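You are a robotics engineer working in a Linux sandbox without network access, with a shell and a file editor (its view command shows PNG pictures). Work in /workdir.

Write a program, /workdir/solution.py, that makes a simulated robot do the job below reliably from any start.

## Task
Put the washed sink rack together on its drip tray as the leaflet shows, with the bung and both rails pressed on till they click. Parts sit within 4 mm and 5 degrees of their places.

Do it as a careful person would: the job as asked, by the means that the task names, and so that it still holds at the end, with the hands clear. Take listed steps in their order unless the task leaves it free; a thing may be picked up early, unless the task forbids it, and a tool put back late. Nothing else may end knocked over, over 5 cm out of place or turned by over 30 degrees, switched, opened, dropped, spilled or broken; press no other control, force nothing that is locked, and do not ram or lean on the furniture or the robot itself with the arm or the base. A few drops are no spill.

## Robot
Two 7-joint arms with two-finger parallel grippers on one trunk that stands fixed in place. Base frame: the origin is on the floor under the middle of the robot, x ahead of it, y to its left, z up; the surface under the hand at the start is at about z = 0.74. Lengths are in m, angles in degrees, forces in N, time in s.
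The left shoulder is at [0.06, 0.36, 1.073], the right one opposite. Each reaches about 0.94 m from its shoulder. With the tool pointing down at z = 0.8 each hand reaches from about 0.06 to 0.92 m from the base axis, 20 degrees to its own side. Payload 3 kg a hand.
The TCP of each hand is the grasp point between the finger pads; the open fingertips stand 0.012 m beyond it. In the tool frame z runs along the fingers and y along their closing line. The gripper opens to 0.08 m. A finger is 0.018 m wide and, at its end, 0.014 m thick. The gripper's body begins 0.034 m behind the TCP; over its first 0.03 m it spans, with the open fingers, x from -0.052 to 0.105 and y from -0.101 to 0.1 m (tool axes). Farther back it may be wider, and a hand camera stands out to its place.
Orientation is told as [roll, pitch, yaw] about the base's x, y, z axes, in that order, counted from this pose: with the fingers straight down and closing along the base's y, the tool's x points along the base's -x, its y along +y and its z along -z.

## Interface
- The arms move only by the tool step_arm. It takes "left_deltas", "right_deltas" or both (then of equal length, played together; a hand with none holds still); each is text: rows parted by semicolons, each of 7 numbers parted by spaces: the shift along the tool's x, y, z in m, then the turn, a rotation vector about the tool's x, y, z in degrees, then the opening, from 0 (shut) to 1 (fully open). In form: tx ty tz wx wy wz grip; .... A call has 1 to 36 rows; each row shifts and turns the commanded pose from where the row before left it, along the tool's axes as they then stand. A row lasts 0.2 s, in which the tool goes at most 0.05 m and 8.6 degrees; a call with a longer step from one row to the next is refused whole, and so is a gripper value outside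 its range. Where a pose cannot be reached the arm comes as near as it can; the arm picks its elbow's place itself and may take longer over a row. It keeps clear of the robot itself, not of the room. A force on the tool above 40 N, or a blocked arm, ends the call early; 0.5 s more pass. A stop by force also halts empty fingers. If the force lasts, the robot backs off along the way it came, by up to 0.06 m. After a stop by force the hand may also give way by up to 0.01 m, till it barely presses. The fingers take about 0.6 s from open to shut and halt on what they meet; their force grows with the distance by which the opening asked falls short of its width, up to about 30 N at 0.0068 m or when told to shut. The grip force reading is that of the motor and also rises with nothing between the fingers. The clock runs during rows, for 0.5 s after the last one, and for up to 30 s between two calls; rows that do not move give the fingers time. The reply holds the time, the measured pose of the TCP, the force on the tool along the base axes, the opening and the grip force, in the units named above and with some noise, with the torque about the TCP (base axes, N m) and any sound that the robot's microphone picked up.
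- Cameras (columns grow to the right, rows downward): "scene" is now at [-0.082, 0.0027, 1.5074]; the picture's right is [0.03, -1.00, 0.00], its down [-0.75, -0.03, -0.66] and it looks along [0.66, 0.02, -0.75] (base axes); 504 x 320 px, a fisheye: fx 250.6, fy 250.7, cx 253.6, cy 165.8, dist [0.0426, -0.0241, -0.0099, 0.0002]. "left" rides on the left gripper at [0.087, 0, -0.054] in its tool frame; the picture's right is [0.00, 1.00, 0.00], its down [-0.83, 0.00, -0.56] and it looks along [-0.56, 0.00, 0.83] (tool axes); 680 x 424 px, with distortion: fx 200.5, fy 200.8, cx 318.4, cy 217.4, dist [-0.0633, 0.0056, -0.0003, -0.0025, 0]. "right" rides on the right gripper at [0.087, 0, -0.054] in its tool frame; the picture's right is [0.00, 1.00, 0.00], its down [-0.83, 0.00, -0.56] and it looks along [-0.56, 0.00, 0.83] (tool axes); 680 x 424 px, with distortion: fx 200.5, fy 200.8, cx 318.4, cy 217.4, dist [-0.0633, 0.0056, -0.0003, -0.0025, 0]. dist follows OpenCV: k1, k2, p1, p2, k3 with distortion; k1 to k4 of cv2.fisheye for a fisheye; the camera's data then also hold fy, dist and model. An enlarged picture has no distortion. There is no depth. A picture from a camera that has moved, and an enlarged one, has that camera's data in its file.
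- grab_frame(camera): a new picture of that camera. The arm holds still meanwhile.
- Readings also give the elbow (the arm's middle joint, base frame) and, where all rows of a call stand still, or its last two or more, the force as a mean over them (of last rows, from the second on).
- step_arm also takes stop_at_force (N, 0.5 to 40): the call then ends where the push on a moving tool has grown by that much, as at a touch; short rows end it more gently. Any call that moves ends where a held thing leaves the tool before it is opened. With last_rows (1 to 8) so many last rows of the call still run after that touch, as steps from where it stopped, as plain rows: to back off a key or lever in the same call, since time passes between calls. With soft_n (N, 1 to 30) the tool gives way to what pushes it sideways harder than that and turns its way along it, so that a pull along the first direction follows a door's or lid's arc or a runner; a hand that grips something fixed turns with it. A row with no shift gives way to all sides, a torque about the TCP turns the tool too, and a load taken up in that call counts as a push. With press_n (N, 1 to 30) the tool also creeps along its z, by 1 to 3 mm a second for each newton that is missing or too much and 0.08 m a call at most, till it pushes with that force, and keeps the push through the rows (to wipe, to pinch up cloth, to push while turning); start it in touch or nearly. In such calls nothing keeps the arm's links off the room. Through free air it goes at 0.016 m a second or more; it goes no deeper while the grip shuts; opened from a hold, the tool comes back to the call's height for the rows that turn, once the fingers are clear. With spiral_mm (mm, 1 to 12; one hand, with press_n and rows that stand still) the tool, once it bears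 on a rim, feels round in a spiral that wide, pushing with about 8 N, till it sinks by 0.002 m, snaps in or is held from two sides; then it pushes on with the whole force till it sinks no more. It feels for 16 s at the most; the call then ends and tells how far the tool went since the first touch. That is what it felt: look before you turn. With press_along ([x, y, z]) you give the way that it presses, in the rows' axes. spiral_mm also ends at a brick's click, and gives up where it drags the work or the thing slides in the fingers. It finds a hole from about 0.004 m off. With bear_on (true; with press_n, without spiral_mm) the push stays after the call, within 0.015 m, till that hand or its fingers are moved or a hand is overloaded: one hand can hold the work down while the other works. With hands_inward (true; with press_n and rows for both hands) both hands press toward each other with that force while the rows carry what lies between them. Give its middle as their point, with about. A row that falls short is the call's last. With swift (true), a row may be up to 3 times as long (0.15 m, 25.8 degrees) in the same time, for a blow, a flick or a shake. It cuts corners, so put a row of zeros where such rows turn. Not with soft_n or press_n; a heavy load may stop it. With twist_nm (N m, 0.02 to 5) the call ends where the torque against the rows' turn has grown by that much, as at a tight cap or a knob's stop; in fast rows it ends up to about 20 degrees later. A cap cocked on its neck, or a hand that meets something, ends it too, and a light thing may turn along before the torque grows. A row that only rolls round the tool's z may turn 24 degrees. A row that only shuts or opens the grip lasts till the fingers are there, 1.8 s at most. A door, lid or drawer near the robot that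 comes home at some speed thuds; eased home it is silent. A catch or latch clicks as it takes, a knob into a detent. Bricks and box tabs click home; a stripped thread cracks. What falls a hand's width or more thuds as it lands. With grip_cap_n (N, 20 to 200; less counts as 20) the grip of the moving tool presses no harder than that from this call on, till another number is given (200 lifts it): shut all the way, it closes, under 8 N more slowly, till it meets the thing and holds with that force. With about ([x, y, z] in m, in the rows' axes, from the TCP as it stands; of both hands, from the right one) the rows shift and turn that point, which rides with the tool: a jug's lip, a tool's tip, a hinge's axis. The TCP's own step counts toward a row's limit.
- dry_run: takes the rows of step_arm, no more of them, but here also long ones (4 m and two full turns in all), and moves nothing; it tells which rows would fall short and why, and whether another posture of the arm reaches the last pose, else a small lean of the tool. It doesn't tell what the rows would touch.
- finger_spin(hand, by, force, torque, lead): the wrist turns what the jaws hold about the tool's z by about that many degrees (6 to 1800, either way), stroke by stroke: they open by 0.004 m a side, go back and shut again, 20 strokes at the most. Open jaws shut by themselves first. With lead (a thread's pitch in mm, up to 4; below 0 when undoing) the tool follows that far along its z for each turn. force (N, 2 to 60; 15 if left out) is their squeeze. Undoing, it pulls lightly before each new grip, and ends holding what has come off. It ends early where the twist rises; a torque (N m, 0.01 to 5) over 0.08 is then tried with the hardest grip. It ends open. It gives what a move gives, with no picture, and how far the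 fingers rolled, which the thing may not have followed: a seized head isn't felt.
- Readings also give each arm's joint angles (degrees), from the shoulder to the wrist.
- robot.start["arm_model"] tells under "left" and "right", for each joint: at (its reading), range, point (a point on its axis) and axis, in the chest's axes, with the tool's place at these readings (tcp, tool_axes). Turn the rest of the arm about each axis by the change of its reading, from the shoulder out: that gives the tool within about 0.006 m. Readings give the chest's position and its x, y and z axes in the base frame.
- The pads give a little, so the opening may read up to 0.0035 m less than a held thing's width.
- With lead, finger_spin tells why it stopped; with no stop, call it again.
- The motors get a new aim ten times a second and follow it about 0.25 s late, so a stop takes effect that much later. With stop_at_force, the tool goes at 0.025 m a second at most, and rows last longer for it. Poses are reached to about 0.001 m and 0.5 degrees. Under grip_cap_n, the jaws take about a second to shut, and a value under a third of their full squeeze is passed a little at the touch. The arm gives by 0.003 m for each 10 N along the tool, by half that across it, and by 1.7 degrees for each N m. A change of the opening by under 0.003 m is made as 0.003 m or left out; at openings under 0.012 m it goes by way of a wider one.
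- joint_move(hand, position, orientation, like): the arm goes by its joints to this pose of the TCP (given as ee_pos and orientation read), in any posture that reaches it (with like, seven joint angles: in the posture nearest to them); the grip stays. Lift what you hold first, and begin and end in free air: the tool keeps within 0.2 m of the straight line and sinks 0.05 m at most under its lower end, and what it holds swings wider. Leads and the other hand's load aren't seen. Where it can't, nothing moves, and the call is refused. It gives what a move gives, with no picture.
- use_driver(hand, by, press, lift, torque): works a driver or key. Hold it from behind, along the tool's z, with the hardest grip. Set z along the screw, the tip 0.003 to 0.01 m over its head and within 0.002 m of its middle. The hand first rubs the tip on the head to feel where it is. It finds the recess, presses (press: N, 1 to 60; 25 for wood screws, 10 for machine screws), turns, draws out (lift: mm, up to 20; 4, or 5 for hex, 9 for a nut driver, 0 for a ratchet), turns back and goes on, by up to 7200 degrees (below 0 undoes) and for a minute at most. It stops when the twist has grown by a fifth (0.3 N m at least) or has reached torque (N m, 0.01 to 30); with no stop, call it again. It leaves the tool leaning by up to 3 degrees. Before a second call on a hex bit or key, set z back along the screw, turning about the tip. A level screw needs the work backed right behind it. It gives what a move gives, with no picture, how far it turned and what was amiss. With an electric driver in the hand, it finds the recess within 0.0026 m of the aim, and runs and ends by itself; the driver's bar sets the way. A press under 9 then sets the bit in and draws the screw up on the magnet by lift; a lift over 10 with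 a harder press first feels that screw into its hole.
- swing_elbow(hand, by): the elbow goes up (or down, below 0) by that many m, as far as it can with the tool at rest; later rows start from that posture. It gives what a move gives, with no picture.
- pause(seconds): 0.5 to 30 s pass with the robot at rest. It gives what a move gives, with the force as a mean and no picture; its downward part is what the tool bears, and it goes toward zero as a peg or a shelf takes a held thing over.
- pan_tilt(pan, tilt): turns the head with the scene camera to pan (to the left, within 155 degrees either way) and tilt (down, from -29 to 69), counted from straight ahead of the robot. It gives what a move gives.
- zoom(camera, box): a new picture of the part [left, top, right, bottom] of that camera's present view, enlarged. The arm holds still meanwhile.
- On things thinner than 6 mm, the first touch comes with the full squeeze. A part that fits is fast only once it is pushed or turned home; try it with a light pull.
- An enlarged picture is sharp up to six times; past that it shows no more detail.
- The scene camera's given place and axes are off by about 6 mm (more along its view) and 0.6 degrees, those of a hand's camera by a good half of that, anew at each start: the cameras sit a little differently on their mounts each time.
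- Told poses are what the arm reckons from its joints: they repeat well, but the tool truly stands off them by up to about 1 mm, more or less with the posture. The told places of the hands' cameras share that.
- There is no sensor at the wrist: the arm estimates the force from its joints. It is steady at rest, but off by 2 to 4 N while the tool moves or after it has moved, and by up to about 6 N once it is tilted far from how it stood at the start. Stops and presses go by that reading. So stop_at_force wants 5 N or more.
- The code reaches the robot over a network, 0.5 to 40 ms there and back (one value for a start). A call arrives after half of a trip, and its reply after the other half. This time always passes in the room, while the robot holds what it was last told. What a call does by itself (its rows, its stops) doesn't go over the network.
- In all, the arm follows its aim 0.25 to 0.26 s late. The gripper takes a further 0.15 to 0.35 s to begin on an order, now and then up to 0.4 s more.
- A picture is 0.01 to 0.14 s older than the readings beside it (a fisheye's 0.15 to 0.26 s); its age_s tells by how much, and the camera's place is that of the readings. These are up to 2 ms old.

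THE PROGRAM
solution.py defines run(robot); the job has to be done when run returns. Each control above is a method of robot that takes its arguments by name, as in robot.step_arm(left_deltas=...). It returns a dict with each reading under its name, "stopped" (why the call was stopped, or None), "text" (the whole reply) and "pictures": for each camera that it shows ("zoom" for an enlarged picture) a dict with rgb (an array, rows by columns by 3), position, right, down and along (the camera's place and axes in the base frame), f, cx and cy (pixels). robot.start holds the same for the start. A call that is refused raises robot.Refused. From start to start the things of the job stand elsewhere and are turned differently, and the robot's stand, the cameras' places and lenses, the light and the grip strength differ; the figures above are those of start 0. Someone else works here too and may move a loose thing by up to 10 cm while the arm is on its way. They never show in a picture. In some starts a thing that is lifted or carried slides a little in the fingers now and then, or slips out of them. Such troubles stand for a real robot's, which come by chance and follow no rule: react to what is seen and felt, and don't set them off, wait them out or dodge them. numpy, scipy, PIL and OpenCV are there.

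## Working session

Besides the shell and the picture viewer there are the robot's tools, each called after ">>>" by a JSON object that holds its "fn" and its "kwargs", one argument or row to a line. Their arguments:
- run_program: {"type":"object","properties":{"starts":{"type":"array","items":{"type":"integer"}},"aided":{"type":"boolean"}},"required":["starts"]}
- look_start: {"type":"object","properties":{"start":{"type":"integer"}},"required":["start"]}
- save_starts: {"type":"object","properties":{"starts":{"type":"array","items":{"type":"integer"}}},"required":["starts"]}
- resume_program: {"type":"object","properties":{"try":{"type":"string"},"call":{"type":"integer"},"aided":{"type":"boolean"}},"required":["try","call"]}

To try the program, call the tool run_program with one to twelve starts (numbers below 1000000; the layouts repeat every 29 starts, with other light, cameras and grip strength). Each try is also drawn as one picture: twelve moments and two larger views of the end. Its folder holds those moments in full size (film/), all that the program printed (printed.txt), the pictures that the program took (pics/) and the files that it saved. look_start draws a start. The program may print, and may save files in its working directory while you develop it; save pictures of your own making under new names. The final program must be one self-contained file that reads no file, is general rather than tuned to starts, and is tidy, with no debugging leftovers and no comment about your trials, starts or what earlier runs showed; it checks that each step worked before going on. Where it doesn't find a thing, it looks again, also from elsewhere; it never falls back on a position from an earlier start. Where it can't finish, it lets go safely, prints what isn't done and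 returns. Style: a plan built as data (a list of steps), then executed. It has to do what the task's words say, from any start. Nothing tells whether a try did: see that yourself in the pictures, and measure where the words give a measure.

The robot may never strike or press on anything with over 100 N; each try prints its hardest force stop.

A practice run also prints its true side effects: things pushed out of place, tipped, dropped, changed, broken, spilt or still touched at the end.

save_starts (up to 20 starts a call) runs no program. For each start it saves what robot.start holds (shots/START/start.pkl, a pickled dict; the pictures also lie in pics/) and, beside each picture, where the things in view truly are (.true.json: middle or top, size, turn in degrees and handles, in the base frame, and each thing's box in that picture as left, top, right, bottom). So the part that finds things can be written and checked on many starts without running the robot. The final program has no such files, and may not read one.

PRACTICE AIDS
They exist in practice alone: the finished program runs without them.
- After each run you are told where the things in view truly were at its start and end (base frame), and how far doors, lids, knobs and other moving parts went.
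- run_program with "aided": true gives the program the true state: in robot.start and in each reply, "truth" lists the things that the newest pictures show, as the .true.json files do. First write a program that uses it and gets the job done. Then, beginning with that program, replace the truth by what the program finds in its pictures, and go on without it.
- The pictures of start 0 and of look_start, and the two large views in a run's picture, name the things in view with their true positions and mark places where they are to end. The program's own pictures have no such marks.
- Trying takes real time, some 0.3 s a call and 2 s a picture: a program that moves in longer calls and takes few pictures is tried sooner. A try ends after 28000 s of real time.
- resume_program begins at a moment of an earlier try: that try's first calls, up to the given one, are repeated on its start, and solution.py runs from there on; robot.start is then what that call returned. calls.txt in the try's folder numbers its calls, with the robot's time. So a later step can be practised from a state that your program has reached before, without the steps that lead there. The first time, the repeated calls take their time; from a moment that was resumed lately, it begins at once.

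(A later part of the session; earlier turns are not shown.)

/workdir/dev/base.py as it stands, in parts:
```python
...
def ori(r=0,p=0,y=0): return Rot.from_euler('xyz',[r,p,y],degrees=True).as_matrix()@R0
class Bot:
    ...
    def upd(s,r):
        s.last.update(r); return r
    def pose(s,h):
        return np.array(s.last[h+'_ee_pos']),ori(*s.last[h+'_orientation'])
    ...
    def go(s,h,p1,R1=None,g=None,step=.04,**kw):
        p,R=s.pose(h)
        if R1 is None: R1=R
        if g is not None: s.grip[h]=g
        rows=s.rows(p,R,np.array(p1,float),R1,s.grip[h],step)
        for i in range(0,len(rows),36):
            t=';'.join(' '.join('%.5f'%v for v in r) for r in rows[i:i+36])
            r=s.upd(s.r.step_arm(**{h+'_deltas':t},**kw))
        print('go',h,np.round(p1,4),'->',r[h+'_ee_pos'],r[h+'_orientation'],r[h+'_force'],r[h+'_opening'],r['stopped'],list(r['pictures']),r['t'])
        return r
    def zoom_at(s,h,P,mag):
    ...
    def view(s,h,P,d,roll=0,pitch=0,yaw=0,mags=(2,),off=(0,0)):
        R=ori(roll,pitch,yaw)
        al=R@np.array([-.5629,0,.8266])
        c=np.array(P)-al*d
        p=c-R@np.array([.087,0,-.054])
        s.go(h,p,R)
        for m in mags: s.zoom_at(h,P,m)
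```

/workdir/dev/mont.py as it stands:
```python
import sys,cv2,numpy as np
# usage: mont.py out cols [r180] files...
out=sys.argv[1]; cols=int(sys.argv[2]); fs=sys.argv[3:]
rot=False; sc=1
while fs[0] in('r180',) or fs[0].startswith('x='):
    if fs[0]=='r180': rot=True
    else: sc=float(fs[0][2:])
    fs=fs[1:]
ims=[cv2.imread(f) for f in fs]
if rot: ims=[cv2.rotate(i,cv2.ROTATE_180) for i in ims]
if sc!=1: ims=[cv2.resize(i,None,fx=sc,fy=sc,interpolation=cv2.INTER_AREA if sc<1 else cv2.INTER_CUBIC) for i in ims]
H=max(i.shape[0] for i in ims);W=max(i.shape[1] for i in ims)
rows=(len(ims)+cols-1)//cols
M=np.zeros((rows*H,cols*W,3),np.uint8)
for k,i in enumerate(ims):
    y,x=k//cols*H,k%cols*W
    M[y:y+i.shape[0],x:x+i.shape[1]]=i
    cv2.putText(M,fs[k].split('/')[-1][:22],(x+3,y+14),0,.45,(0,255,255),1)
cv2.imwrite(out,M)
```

View /workdir/pics/m.png

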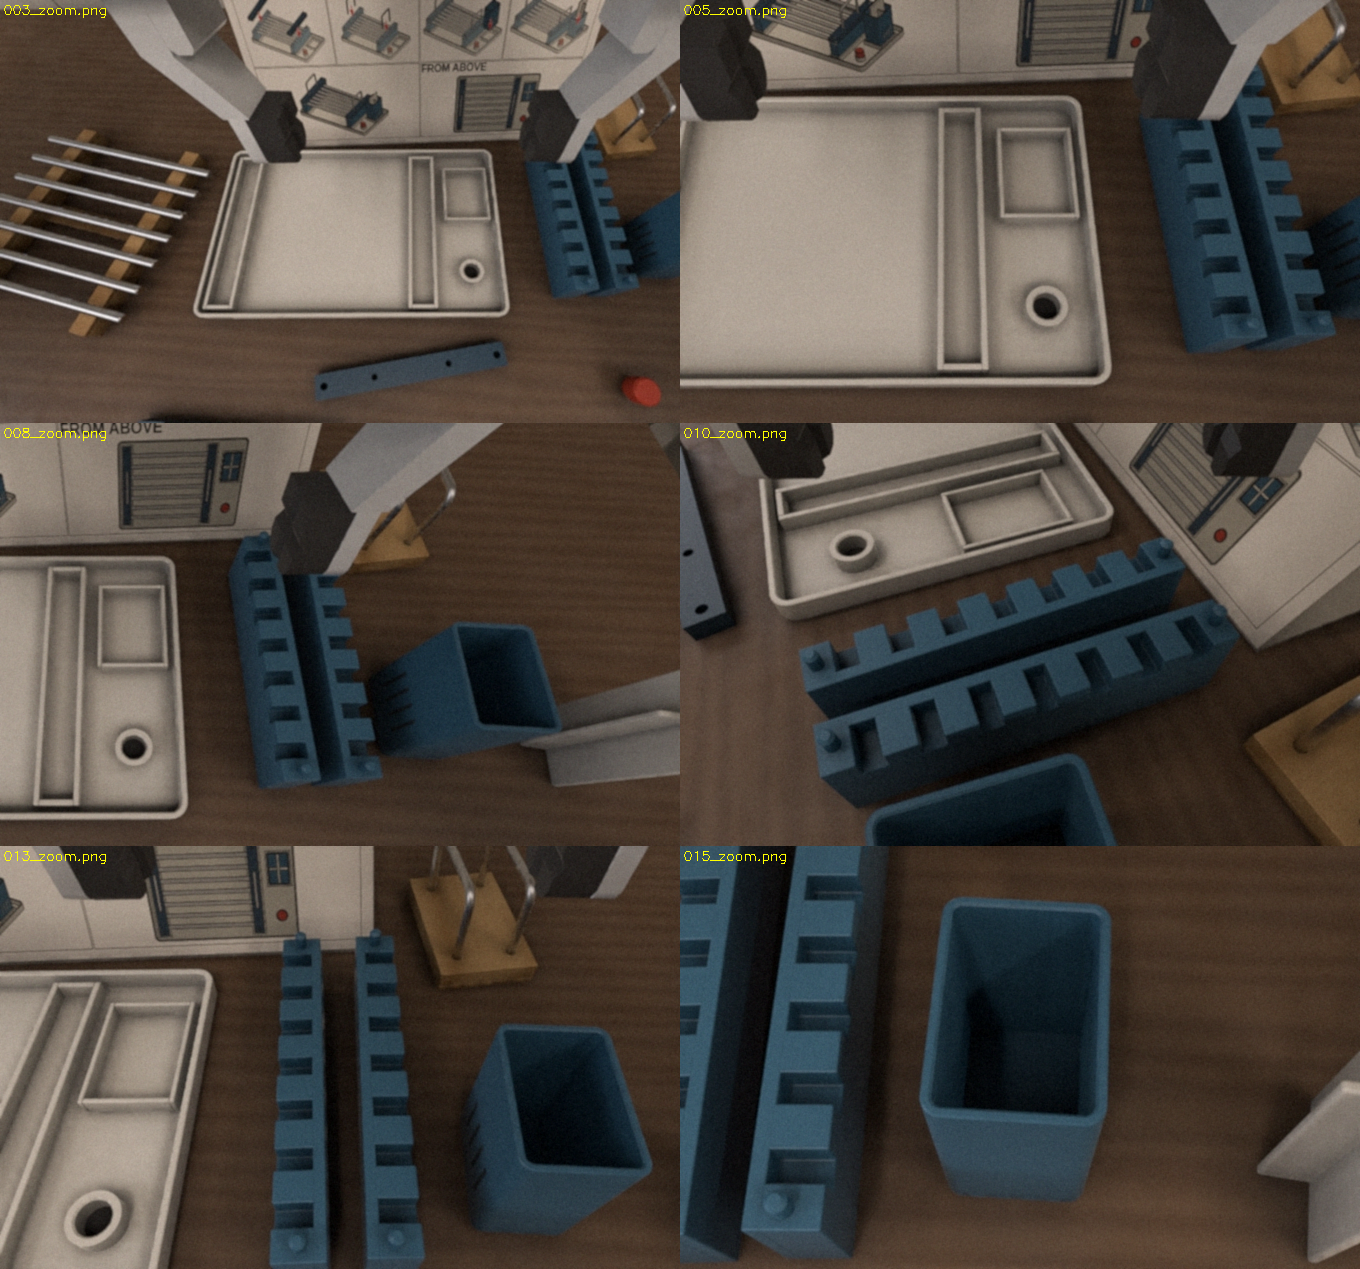

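View /workdir/pics/m2.png

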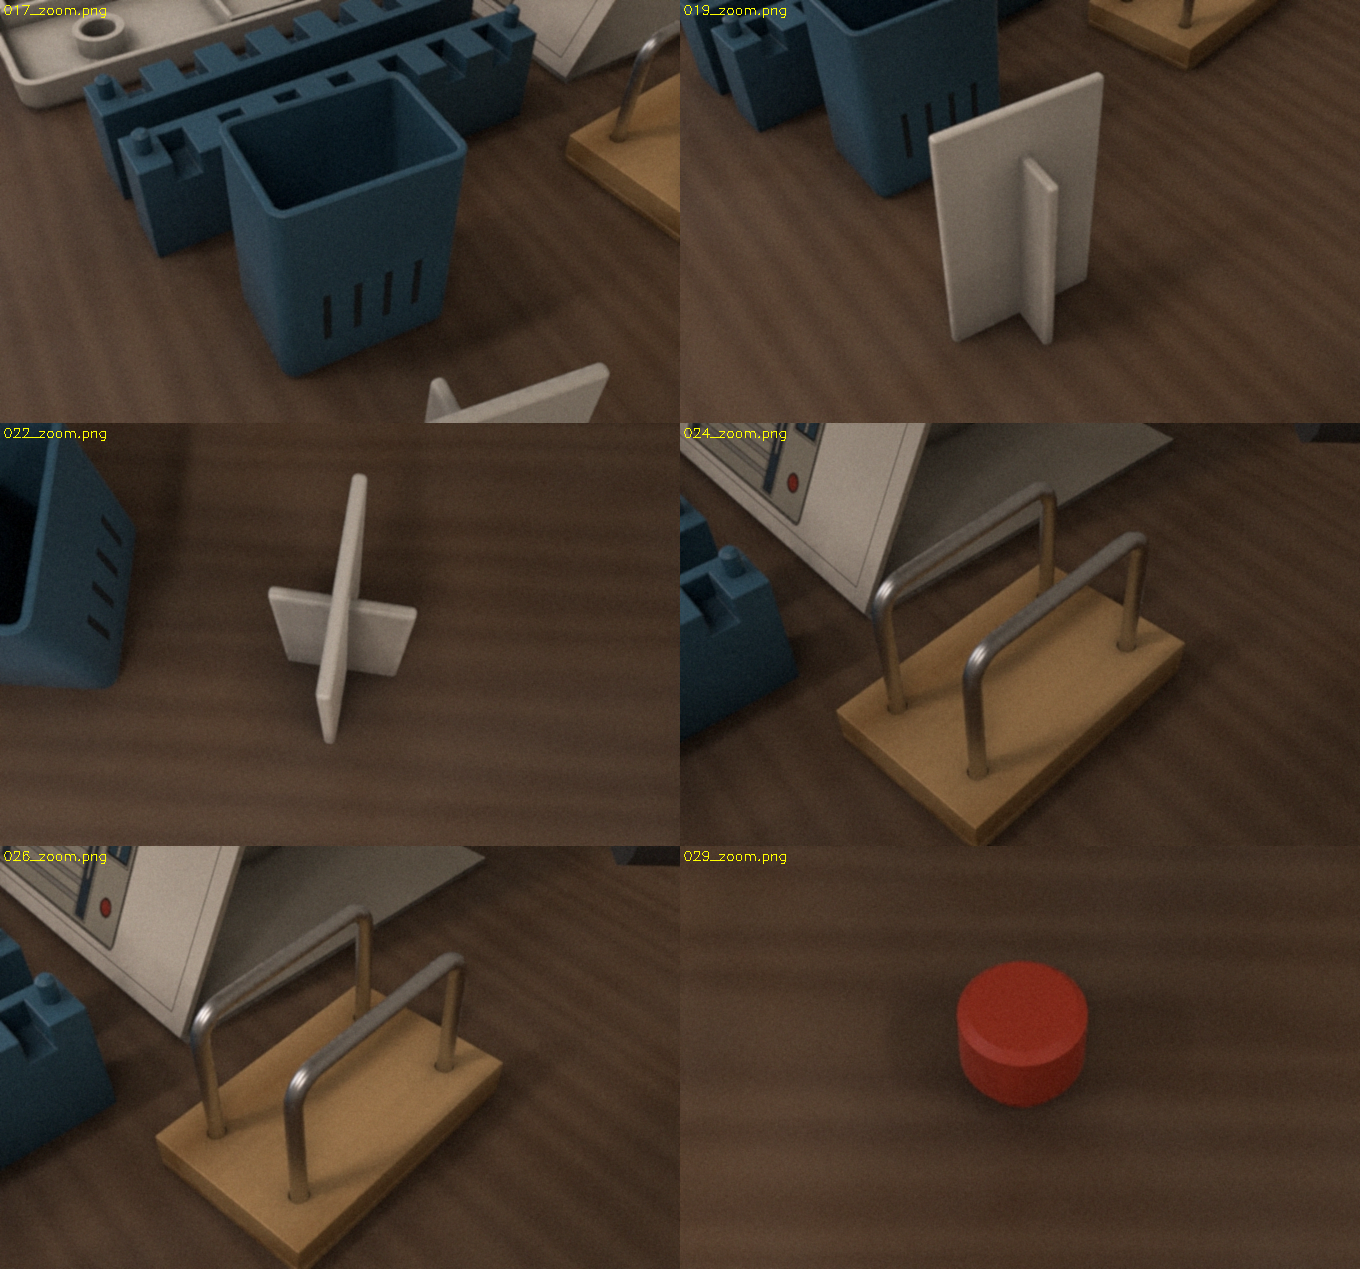

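View /workdir/pics/m3.png

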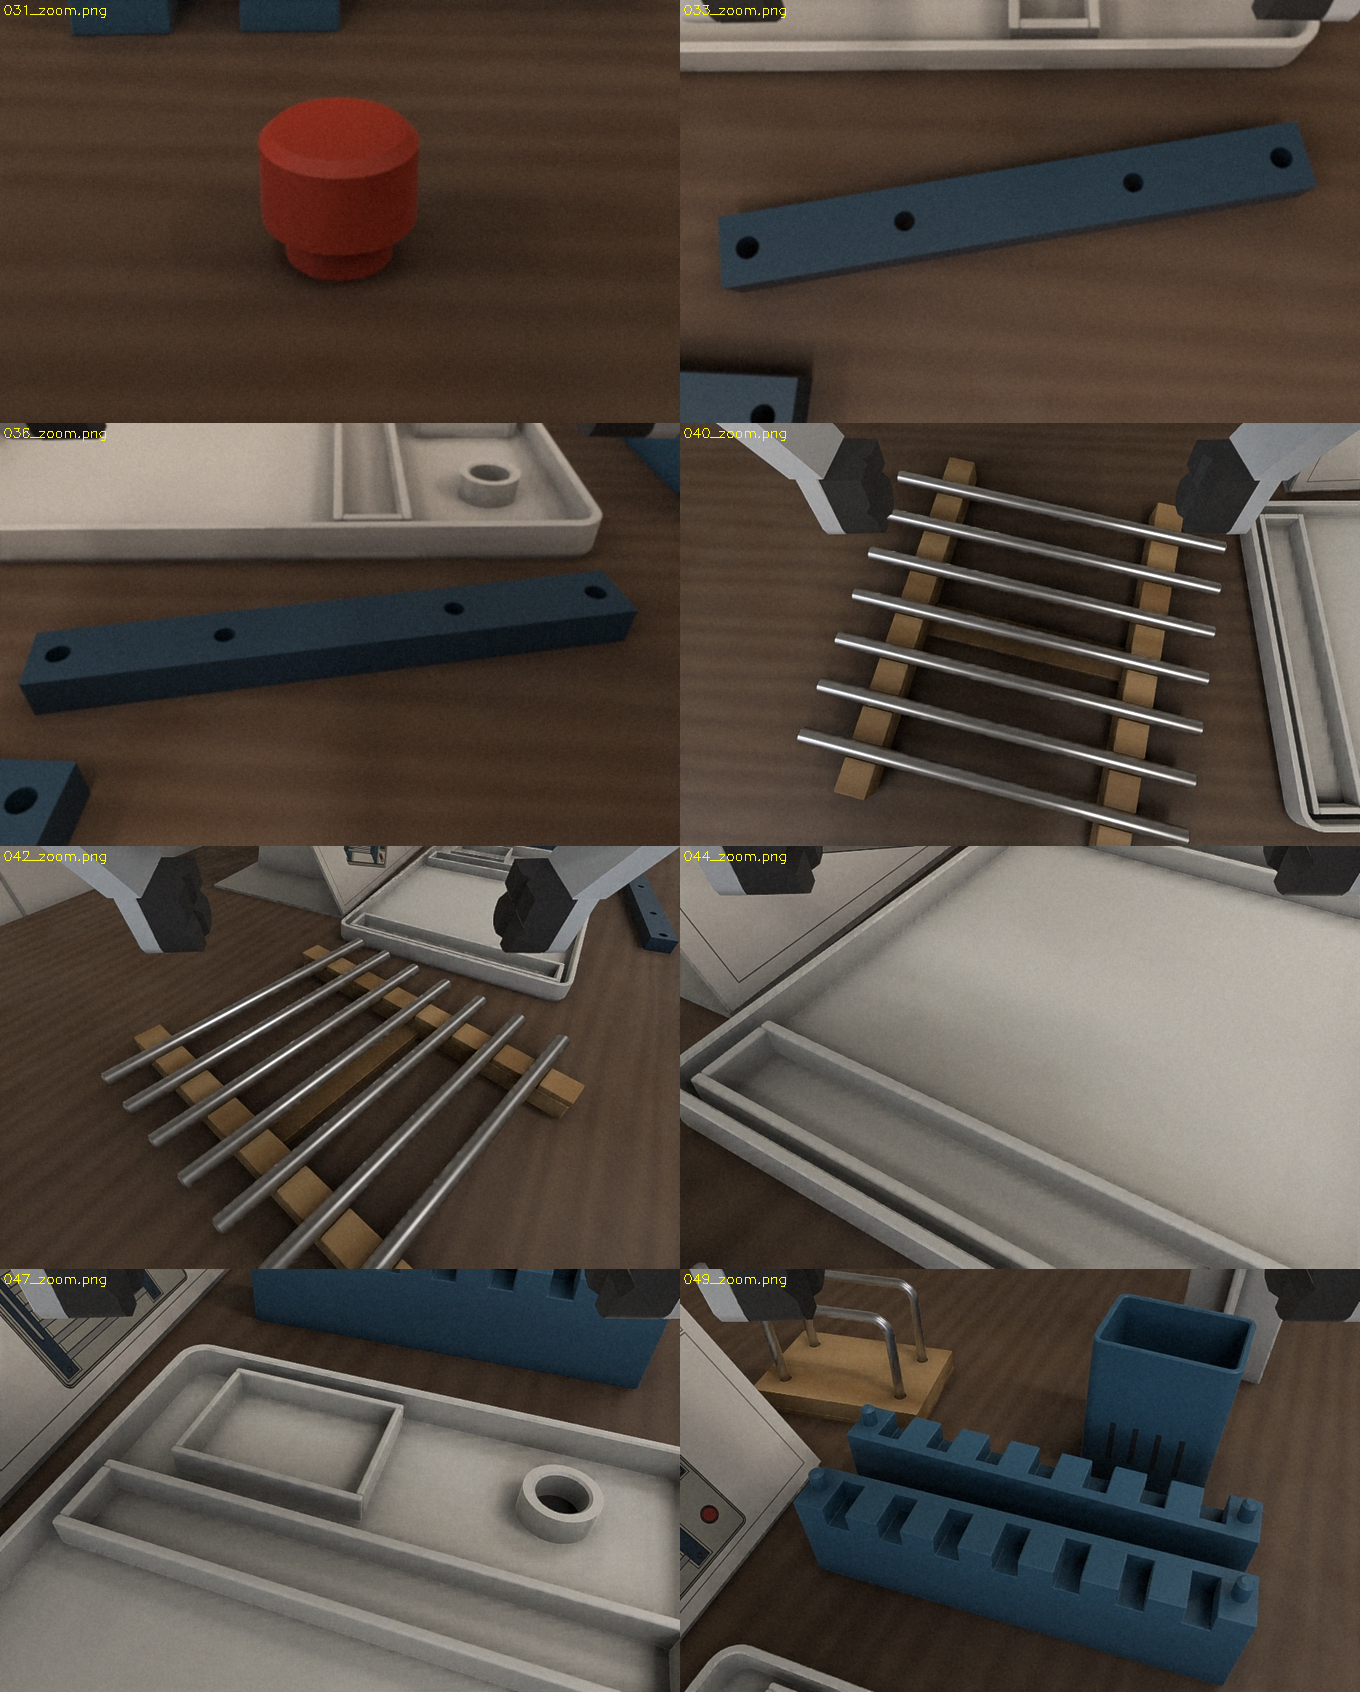

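```bash
cd /workdir; python3 - <<'E'
import cv2,numpy as np,pickle
ims=[]
for s in range(20):
    d=pickle.load(open(f'shots/{s}/start.pkl','rb'))
    im=d['pictures']['right']['rgb'][:,:,::-1]
    im=cv2.rotate(im,cv2.ROTATE_180)[50:300,60:560].copy()
    cv2.putText(im,str(s),(5,15),0,.6,(0,255,255),2)
    ims.append(cv2.resize(im,None,fx=.8,fy=.8,interpolation=cv2.INTER_AREA))
    p=d['pictures']
    print(s,d['left_ee_pos'],d['right_ee_pos'],d['chest position'],[ (p[c]['f'],p[c]['cx'],p[c]['cy'],p[c]['rgb'].shape[:2]) for c in ('left','right')], d['arm_model']['left']['point'][0])
cv2.imwrite('pics/m.png',np.vstack([np.hstack(ims[i:i+4]) for i in range(0,20,4)]))
E
```

```text
0 [0.5408, 0.2942, 1.0675] [0.5026, -0.1387, 1.0767] [0.0002, 0.0, 1.0731] [(200.5, 318.4, 217.4, (424, 680)), (200.5, 318.4, 217.4, (424, 680))] [0.06, 0.36, 0.0]
1 [0.5307, 0.3103, 1.0345] [0.5396, -0.1946, 0.9777] [-0.0, -0.0001, 1.0731] [(200.5, 318.4, 217.4, (424, 680)), (200.5, 318.4, 217.4, (424, 680))] [0.06, 0.36, 0.0]
2 [0.4334, 0.7519, 0.9785] [0.4911, -0.1547, 1.0649] [-0.0002, 0.0001, 1.0731] [(200.5, 318.4, 217.4, (424, 680)), (200.5, 318.4, 217.4, (424, 680))] [0.06, 0.36, 0.0]
3 [0.6163, 0.2314, 1.0508] [0.4708, -0.7122, 0.9781] [0.0, 0.0, 1.0732] [(200.5, 318.4, 217.4, (424, 680)), (200.5, 318.4, 217.4, (424, 680))] [0.06, 0.36, 0.0]
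4 [0.4687, 0.2663, 1.0739] [0.5768, -0.252, 1.0351] [-0.0001, 0.0, 1.0731] [(200.5, 318.4, 217.4, (424, 680)), (200.5, 318.4, 217.4, (424, 680))] [0.06, 0.36, 0.0]
5 [0.6326, 0.2812, 1.0393] [0.5517, -0.1552, 1.08] [0.0002, 0.0, 1.0729] [(200.5, 318.4, 217.4, (424, 680)), (200.5, 318.4, 217.4, (424, 680))] [0.06, 0.36, 0.0]
6 [0.4384, 0.747, 1.0056] [0.5643, -0.2245, 1.0641] [0.0001, -0.0001, 1.0729] [(200.5, 318.4, 217.4, (424, 680)), (200.5, 318.4, 217.4, (424, 680))] [0.06, 0.36, 0.0]
7 [0.4881, 0.2893, 1.0552] [0.6389, -0.165, 1.0582] [-0.0001, -0.0, 1.073] [(200.5, 318.4, 217.4, (424, 680)), (200.5, 318.4, 217.4, (424, 680))] [0.06, 0.36, 0.0]
8 [0.5702, 0.3405, 1.0432] [0.488, -0.1691, 1.0722] [-0.0001, 0.0001, 1.0731] [(200.5, 318.4, 217.4, (424, 680)), (200.5, 318.4, 217.4, (424, 680))] [0.06, 0.36, 0.0]
9 [0.5296, 0.2293, 1.0614] [0.5798, -0.2171, 1.0713] [-0.0001, 0.0, 1.073] [(200.5, 318.4, 217.4, (424, 680)), (200.5, 318.4, 217.4, (424, 680))] [0.06, 0.36, 0.0]
10 [0.5879, 0.235, 1.0073] [0.3813, -0.6302, 0.9985] [-0.0001, 0.0001, 1.073] [(200.5, 318.4, 217.4, (424, 680)), (200.5, 318.4, 217.4, (424, 680))] [0.06, 0.36, 0.0]
11 [0.6268, 0.2445, 1.061] [0.5303, -0.1586, 1.0349] [-0.0, 0.0003, 1.0729] [(200.5, 318.4, 217.4, (424, 680)), (200.5, 318.4, 217.4, (424, 680))] [0.06, 0.36, 0.0]
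12 [0.4537, 0.2598, 1.0544] [0.5909, -0.1472, 1.0365] [0.0001, 0.0, 1.0732] [(200.5, 318.4, 217.4, (424, 680)), (200.5, 318.4, 217.4, (424, 680))] [0.06, 0.36, 0.0]
13 [0.5989, 0.3289, 1.0333] [0.5352, -0.242, 1.01] [0.0, -0.0001, 1.073] [(200.5, 318.4, 217.4, (424, 680)), (200.5, 318.4, 217.4, (424, 680))] [0.06, 0.36, 0.0]
14 [0.5122, 0.2311, 1.069] [0.5152, -0.2314, 1.0366] [-0.0001, 0.0001, 1.073] [(200.5, 318.4, 217.4, (424, 680)), (200.5, 318.4, 217.4, (424, 680))] [0.06, 0.36, 0.0]
15 [0.5271, 0.2636, 1.0587] [0.5974, -0.1854, 0.9994] [0.0, -0.0, 1.0731] [(200.5, 318.4, 217.4, (424, 680)), (200.5, 318.4, 217.4, (424, 680))] [0.06, 0.36, 0.0]
16 [0.6042, 0.3056, 1.0429] [0.6262, -0.1985, 1.0699] [-0.0002, -0.0001, 1.0729] [(200.5, 318.4, 217.4, (424, 680)), (200.5, 318.4, 217.4, (424, 680))] [0.06, 0.36, 0.0]
17 [0.4698, 0.2631, 0.977] [0.5389, -0.1874, 1.0701] [-0.0001, -0.0001, 1.0732] [(200.5, 318.4, 217.4, (424, 680)), (200.5, 318.4, 217.4, (424, 680))] [0.06, 0.36, 0.0]
18 [0.632, 0.2693, 1.0162] [0.6197, -0.1594, 1.006] [-0.0, 0.0, 1.073] [(200.5, 318.4, 217.4, (424, 680)), (200.5, 318.4, 217.4, (424, 680))] [0.06, 0.36, 0.0]
19 [0.5536, 0.2834, 1.0395] [0.5399, -0.1616, 1.0662] [-0.0001, 0.0001, 1.073] [(200.5, 318.4, 217.4, (424, 680)), (200.5, 318.4, 217.4, (424, 680))] [0.06, 0.36, 0.0]
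```

View /workdir/pics/m.png

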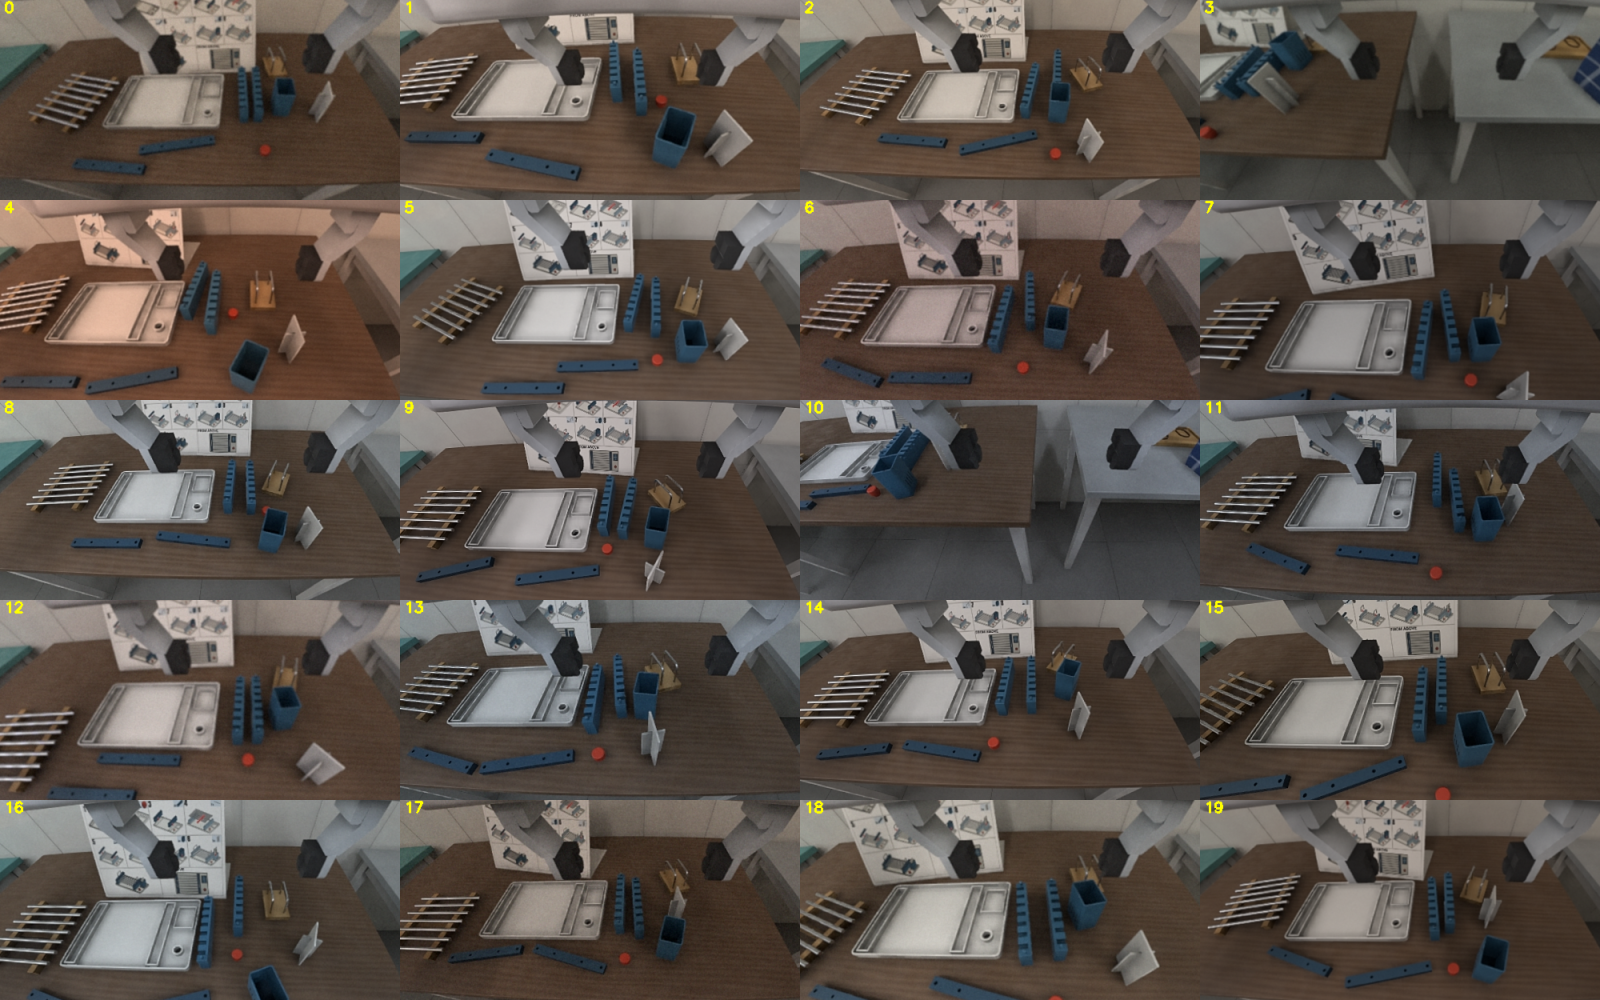

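```bash
cd /workdir; python3 - <<'E'
import sys; sys.path.insert(0,'dev')
from base import *
def wd(p,o,S):
    z=ori(*o)[:,2]; d=np.array(p)-.207*z-S
    a=d@z; b=np.linalg.norm(d-a*z)
    return np.hypot(a,b-.088)
S=np.array([.06,-.36,1.073])
print(wd([0.8723,-0.3362,0.9264],[2,-6.1,51.5],S),wd([0.6979,0.0306,0.9941],[0.1,14.1,0],S),wd([0.724, -0.0259, 0.975],[-0.1, 15.7, 0.0],S))
E
cat dev/base.py > solution.py; cat >> solution.py <<'E'
def dry(b,h,p1,R1):
    p,R=b.pose(h)
    rows=b.rows(p,R,np.array(p1,float),R1,1,step=.1,ang=30)
    t=';'.join(' '.join('%.5f'%v for v in r) for r in rows)
    r=b.r.dry_run(**{h+'_deltas':t}); print(p1,r['text'],[k for k in r])
def run(robot):
    b=Bot(robot)
    b.go('left',[0.55,0.12,1.0],ori(0,0,0))
    # right camera looks level toward +y at the left hand
    b.view('right',[0.53,0.12,1.05],.36,0,-55.7,90,(2,))
    b.go('left',[0.55,0.12,1.0],ori(0,0,90)); b.zoom_at('right',[0.55,0.12,1.05],2); b.zoom_at('right',[0.55,0.12,1.01],6)
    b.go('left',[0.55,0.12,1.0],ori(0,0,90),g=0.2); b.r.pause(seconds=1);  b.zoom_at('right',[0.55,0.12,1.01],6)
    b.go('left',[0.55,0.12,1.0],ori(0,0,0));b.go('left',[0.55,0.12,1.0],ori(0,0,-90)); b.zoom_at('right',[0.55,0.12,1.05],2)
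    b.go('left',[0.55,0.12,1.0],ori(0,0,0));b.zoom_at('right',[0.55,0.12,1.01],6)
    b.go('right',[0.5,-0.35,1.05],ori())
    b.go('left',[0.7,0.42,1.0],ori(0,0,-90),g=1)
    for x in (.84,.85,.86,.87):
        dry(b,'left',[x,0.36,0.77],ori(0,0,-90))
    for th in (20,25,30,35):
        dry(b,'left',[.926,0.451,0.767],ori(0,-th,0)@Rot.from_euler('z',90,degrees=True).as_matrix())
    for x in (.80,.82,.84,.85,.855,.86,.865,.87):
        r=b.go('left',[x,0.36,0.9],ori(0,0,-90)); print(r['left_joint angles'],r['left_elbow'])
        r=b.upd(robot.pause(seconds=.5)); print('   ',r['left_ee_pos'],r['left_orientation'],r['left_force'])
    print(r['text'])
E
```

```text
0.7184968739187895 0.7190395845096775 0.7191657496303573
```

>>> {"fn": "run_program", "kwargs": {
  "starts": [8]
}}

```text
start 8: the program ran to its end; ended at 42 s after 40 calls; force stops 0; side effects: none; picture: runs/006_start8/film.png
truly, at the start (base frame, m): rack end middle [0.796, -0.135, 0.77], turned -92.0 degrees; rack end middle [0.793, -0.199, 0.77], turned 90.0 degrees; rack rod middle [0.734, 0.446, 0.759], turned -178.0 degrees; rack rod middle [0.766, 0.447, 0.759], turned -178.0 degrees; rack rod middle [0.798, 0.448, 0.759], turned -178.0 degrees; rack rod middle [0.83, 0.449, 0.759], turned -178.0 degrees; rack rod middle [0.862, 0.45, 0.759], turned -178.0 degrees; rack rod middle [0.894, 0.45, 0.759], turned -178.0 degrees; rack rod middle [0.926, 0.451, 0.759], turned -178.0 degrees; plate hoop middle [0.833, -0.271, 0.778], turned -112.0 degrees; plate hoop middle [0.818, -0.308, 0.778], turned -112.0 degrees; chopstick holder middle [0.608, -0.246, 0.785], turned -106.0 degrees; cross divider middle [0.61, -0.331, 0.792], turned -74.0 degrees; drain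 bung middle [0.696, -0.243, 0.752], turned -102.0 degrees; clamp rail middle [0.592, 0.201, 0.747], turned 1.0 degrees; clamp rail middle [0.606, -0.041, 0.747], turned -6.0 degrees
truly, at the end (base frame, m): rack end middle [0.796, -0.135, 0.77], turned -92.0 degrees; rack end middle [0.793, -0.199, 0.77], turned 90.0 degrees; rack rod middle [0.734, 0.446, 0.759], turned -178.0 degrees; rack rod middle [0.766, 0.447, 0.759], turned -178.0 degrees; rack rod middle [0.798, 0.448, 0.759], turned -178.0 degrees; rack rod middle [0.83, 0.449, 0.759], turned -178.0 degrees; rack rod middle [0.862, 0.45, 0.759], turned -178.0 degrees; rack rod middle [0.894, 0.45, 0.759], turned -178.0 degrees; rack rod middle [0.926, 0.451, 0.759], turned -178.0 degrees; plate hoop middle [0.833, -0.271, 0.778], turned -112.0 degrees; plate hoop middle [0.818, -0.308, 0.778], turned -112.0 degrees; chopstick holder middle [0.608, -0.246, 0.785], turned -106.0 degrees; cross divider middle [0.61, -0.331, 0.792], turned -74.0 degrees; drain bung middle [0.696, -0.243, 0.752], turned -102.0 degrees; clamp rail middle [0.592, 0.201, 0.747], turned 1.0 degrees; clamp rail middle [0.606, -0.041, 0.747], turned -6.0 degrees
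3, -0.3, -89.9] [-1.5, 0.9, 0.5]
go left [0.82 0.36 0.9 ] -> [0.8204, 0.36, 0.9006] [-0.3, 0.1, -89.8] [-0.8, 0.9, 0.4] 0.0799 None [] 29.8
[-4.4, 50.3, 6.8, 67.5, -6.0, 62.9, -87.1] [0.3551, 0.3731, 1.2119]
    [0.8201, 0.3602, 0.9003] [-0.3, 0.1, -89.9] [-0.6, 1.1, 0.0]
go left [0.84 0.36 0.9 ] -> [0.8397, 0.3596, 0.9003] [0.2, 0.2, -89.8] [-0.9, 1.6, -0.9] 0.0799 None [] 31.6
[-3.7, 55.3, 6.6, 58.7, -6.2, 66.1, -87.3] [0.3659, 0.37, 1.186]
    [0.8398, 0.3599, 0.9001] [0.3, 0.2, -89.9] [-0.9, 1.7, -0.8]
go left [0.85 0.36 0.9 ] -> [0.85, 0.3598, 0.9005] [-0.1, -0.4, -90.4] [-0.4, 1.6, 0.1] 0.0799 None [] 33.3
[-3.6, 59.5, 6.9, 51.0, -5.9, 70.0, -88.4] [0.3736, 0.37, 1.163]
    [0.8499, 0.3601, 0.9002] [-0.1, -0.4, -90.4] [-0.9, 1.4, 0.0]
go left [0.855 0.36  0.9  ] -> [0.8546, 0.3603, 0.8997] [-0.2, 0.1, -89.8] [-0.7, 1.4, -0.5] 0.0799 None [] 35.0
[-3.0, 61.8, 6.4, 46.8, -6.1, 71.9, -87.8] [0.3768, 0.3671, 1.1499]
    [0.8547, 0.36, 0.8996] [-0.2, 0.1, -89.9] [-1.0, 1.5, -0.5]
go left [0.86 0.36 0.9 ] -> [0.8603, 0.3603, 0.9004] [0.3, 0.2, -89.8] [-0.8, 0.5, -0.7] 0.0799 None [] 36.8
[-2.7, 64.0, 6.4, 42.9, -6.2, 73.1, -88.0] [0.3799, 0.3661, 1.138]
    [0.8605, 0.3602, 0.9002] [0.3, 0.2, -89.8] [-1.2, 0.7, -0.6]
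go left [0.865 0.36  0.9  ] -> [0.8644, 0.3597, 0.9001] [-0.2, 0.1, -89.9] [-0.7, 0.7, -0.4] 0.0799 None [] 38.6
[-2.1, 69.2, 6.2, 33.3, -6.1, 78.0, -88.4] [0.3848, 0.3631, 1.1091]
    [0.8644, 0.3596, 0.9003] [-0.2, 0.1, -89.9] [-0.7, 0.4, -0.2]
go left [0.87 0.36 0.9 ] -> [0.8665, 0.3599, 0.9002] [0.0, 0.1, -89.9] [-0.3, 0.6, 0.4] 0.0799 None [] 40.6
[-1.8, 72.7, 6.7, 26.9, -6.6, 80.7, -88.6] [0.3861, 0.3608, 1.0889]
    [0.8665, 0.36, 0.9001] [0.0, 0.1, -89.8] [-0.4, 0.6, 0.3]
t: 41.6
left_ee_pos: [0.8665, 0.36, 0.9001]
left_orientation: [0.0, 0.1, -89.8]
left_force: [-0.4, 0.6, 0.3]
left_mean force: [-0.35, 0.57, 0.35]
left_moment: [-0.06, -0.06, 0.04]
left_opening: 0.0799
left_grip_force: 0.1
left_joint angles: [-1.8, 72.7, 6.7, 26.9, -6.6, 80.7, -88.6]
left_elbow: [0.3861, 0.3608, 1.0889]
right_ee_pos: [0.4997, -0.35, 1.0488]
right_orientation: [0.1, 0.0, -0.1]
right_force: [1.8, 0.6, -1.2]
right_mean force: [1.79, 0.65, -1.28]
right_moment: [-0.06, 0.11, -0.01]
right_opening: 0.0799
right_grip_force: 0.1
right_joint angles: [3.5, -17.1, -2.1, 140.6, -0.6, 56.4, 1.9]
right_elbow: [0.046, -0.3639, 1.3991]
chest position: [-0.0001, 0.0001, 1.0731]
chest axes: [[1.0, 0.0, 0.0], [0.0, 1.0, 0.0], [0.0, 0.0, 1.0]]
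head pan, tilt: [10.1, 49.8]
```

```bash
cd /workdir; grep -A3 -E '^\[0\.(8|9)' runs/006_start8/printed.txt | cut -c1-420 | head -20; f=(runs/006_start8/pics/*zoom.png); python3 dev/mont.py pics/m.png 2 r180 ${f[@]}
```

```text
[0.84, 0.36, 0.77] every row is in reach ['stopped', 'text', 'every row is in reach', 'pictures']
[0.85, 0.36, 0.77] every row is in reach ['stopped', 'text', 'every row is in reach', 'pictures']
[0.86, 0.36, 0.77] every row is in reach ['stopped', 'text', 'every row is in reach', 'pictures']
[0.87, 0.36, 0.77] left hand would fall short: row 3 (row 3: the arm is stretched; short by 0.013 m and 0.0 degrees; no clear posture reaches the last pose from here; it does with the tool turned by [0.0, -30.0, 0.0] degrees about the base axes) ['stopped', 'text', 'left hand would fall short', 'pictures']
[0.926, 0.451, 0.767] left hand would fall short: row 4 (row 4: the arm is stretched; short by 0.018 m and 1.0 degrees; no clear posture reaches the last pose from here) ['stopped', 'text', 'left hand would fall short', 'pictures']
[0.926, 0.451, 0.767] every row is in reach ['stopped', 'text', 'every row is in reach', 'pictures']
[0.926, 0.451, 0.767] every row is in reach ['stopped', 'text', 'every row is in reach', 'pictures']
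[0.926, 0.451, 0.767] every row is in reach ['stopped', 'text', 'every row is in reach', 'pictures']
go left [0.8  0.36 0.9 ] -> [0.7999, 0.3595, 0.9011] [0.2, -0.2, -89.9] [-1.0, 0.6, 0.2] 0.0799 None [] 28.1
[-5.2, 45.1, 7.1, 76.7, -5.6, 58.4, -87.1] [0.3409, 0.375, 1.238]
    [0.8003, 0.36, 0.9001] [0.3, -0.3, -89.9] [-1.5, 0.9, 0.5]
```

View /workdir/pics/m.png

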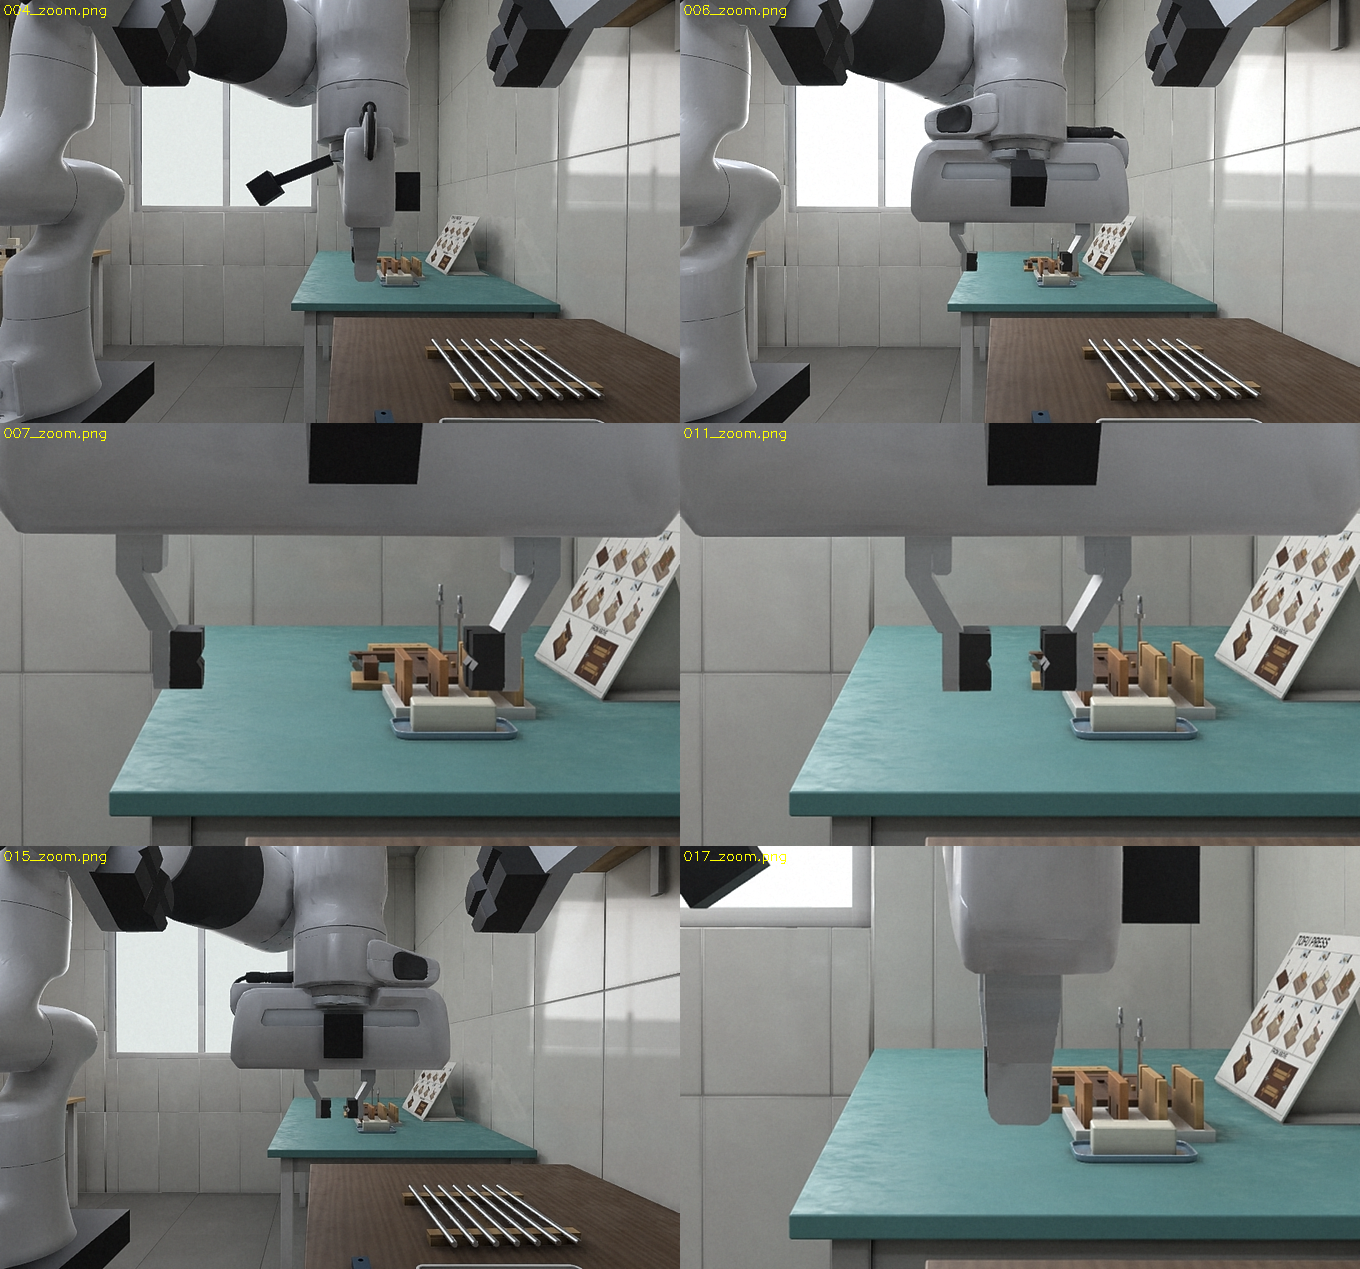

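```bash
cd /workdir; cat > dev/cam.py <<'E'
import json,cv2,numpy as np
class Pic:
    def __init__(s,fn):
        j=json.load(open(fn[:-4]+'.json')); s.j=j
        s.rgb=cv2.imread(fn)[:,:,::-1].copy(); s.c=np.array(j['position'])
        s.A=np.array([j['right'],j['down'],j['along']]).T; s.f=j['f']; s.cx=j['cx']; s.cy=j['cy']
    def ray(s,u,v): return s.A@np.array([(u-s.cx)/s.f,(v-s.cy)/s.f,1])
    def hit(s,u,v,ax,val):
        d=s.ray(u,v); return s.c+d*(val-s.c[ax])/d[ax]
    def proj(s,P):
        q=(np.asarray(P)-s.c)@s.A
        return np.stack([s.cx+s.f*q[...,0]/q[...,2],s.cy+s.f*q[...,1]/q[...,2]],-1)
E
python3 - <<'E'
import sys; sys.path.insert(0,'dev')
from cam import *
np.set_printoptions(precision=1,suppress=True)
def m(fn,pts,ox,oy,y=0.12):
    p=Pic(f'runs/006_start8/pics/{fn}_zoom.png'); H,W=p.rgb.shape[:2]
    for n,(u,v) in pts.items():
        P=p.hit(W-1-(u-ox),H-1-(v-oy),1,y); print(fn,n,(P-[.55,.12,1.0])*1000)
m('007',{'tip in':(203,688),'tip out':(153,688),'pad top out':(153,628),'knee out':(116,575),'root out':(116,535),'root in':(162,535),'knee in':(162,572),'rtip in':(470,690),'rtip out':(519,690),'body l':(17,531)},0,423,0.112)
m('006',{'body bl':(913,221),'body br':(1127,221),'body tl':(920,140),'wrist':(925,120),'wristtop':(990,95),'cable':(1125,130)},680,0,0.10)
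m('006',{'cam bl':(1011,206),'cam br':(1047,206),'cam t':(1011,162)},680,0,0.02)
m('015',{'box bl':(324,1057),'box br':(363,1057),'box t':(324,1013)},0,846,0.068)
m('004',{'cam low':(258,206),'cam left':(245,187),'cam top':(267,171),'cam right':(284,193),'stalk':(330,157),'box bl':(396,210),'box br':(420,210),'box t':(420,172),'link7 l':(318,140),'link7 r':(410,140)},0,0,0.11)
m('004',{'body bl':(345,226),'body br':(395,226),'body t':(345,128)},0,0,0.025)
m('017',{'body bl':(968,972),'body br':(1115,972),'body l':(950,880),'body r':(1121,880)},680,846,0.022)
m('017',{'f bl':(990,1124),'f br':(1050,1124),'f tl':(979,975),'f tr':(1062,975)},680,846,0.098)
E
```

```text
007 tip in [-38.5  -8.   -6.5]
007 tip out [-53.3  -8.   -6.5]
007 pad top out [-53.3  -8.   11.3]
007 knee out [-64.3  -8.   27. ]
007 root out [-64.3  -8.   38.9]
007 root in [-50.7  -8.   38.9]
007 knee in [-50.6  -8.   27.9]
007 rtip in [40.8 -8.  -7. ]
007 rtip out [55.4 -8.  -7. ]
007 body l [-93.7  -8.   40.1]
006 body bl [-95.4 -20.   40.2]
006 body br [ 98.8 -20.   40.3]
006 body tl [-89.1 -20.  113.7]
006 wrist [-84.6 -20.  131.8]
006 wristtop [-25.7 -20.  154.5]
006 cable [ 96.8 -20.  122.9]
006 cam bl [  -9.6 -100.    53.3]
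006 cam br [  15.4 -100.    53.3]
006 cam t [  -9.6 -100.    83.8]
015 box bl [-13.5 -52.   49.5]
015 box br [ 18.6 -52.   49.5]
015 box t [-13.5 -52.   85.7]
004 cam low [-96.1 -10.   54. ]
004 cam left [-108.3  -10.    71.8]
004 cam top [-87.7 -10.   86.8]
004 cam right [-71.7 -10.   66.2]
004 stalk [-28.6 -10.  100.1]
004 box bl [ 33.5 -10.   50.5]
004 box br [ 56.  -10.   50.6]
004 box t [ 55.8 -10.   86.2]
004 link7 l [-39.9 -10.  116. ]
004 link7 r [ 46.4 -10.  116.2]
004 body bl [-15.5 -95.   39.3]
004 body br [ 20.  -95.   39.4]
004 body t [-15.7 -95.  108.9]
017 body bl [-14.8 -98.   38.9]
017 body br [ 17.7 -98.   39. ]
017 body l [-18.8 -98.   59.3]
017 body r [ 19.  -98.   59.3]
017 f bl [ -7.2 -22.   -8. ]
017 f br [  9.9 -22.   -8. ]
017 f tl [-10.4 -22.   34.5]
017 f tr [ 13.3 -22.   34.5]
```

```bash
cd /workdir; cat > dev/ortho.py <<'E'
import sys; sys.path.insert(0,'dev')
from cam import *
def ortho(fn,z,x0,x1,y0,y1,res):
    p=Pic(fn); xs=np.arange(x1,x0,-res); ys=np.arange(y1,y0,-res)
    P=np.stack(np.broadcast_arrays(xs[:,None],ys[None,:],z),-1)
    uv=p.proj(P).astype(np.float32)
    im=cv2.remap(p.rgb[:,:,::-1],uv[...,0],uv[...,1],cv2.INTER_CUBIC)
    for x in np.arange(np.ceil(x0*100),x1*100):
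        r=int((x1-x/100)/res); cv2.line(im,(0,r),(8,r),(0,255,255)); cv2.putText(im,'%d'%x,(10,r+4),0,.35,(0,255,255))
    for y in np.arange(np.ceil(y0*100),y1*100):
        c=int((y1-y/100)/res); cv2.line(im,(c,0),(c,8),(0,255,255)); cv2.putText(im,'%d'%y,(c-6,20),0,.35,(0,255,255))
    return im
if __name__=='__main__':
    cv2.imwrite('pics/m.png',ortho('runs/005_start0/pics/003_zoom.png',.756,.66,.92,-.11,.30,.00033))
E
python3 dev/ortho.py
```

```text
(no output)
```

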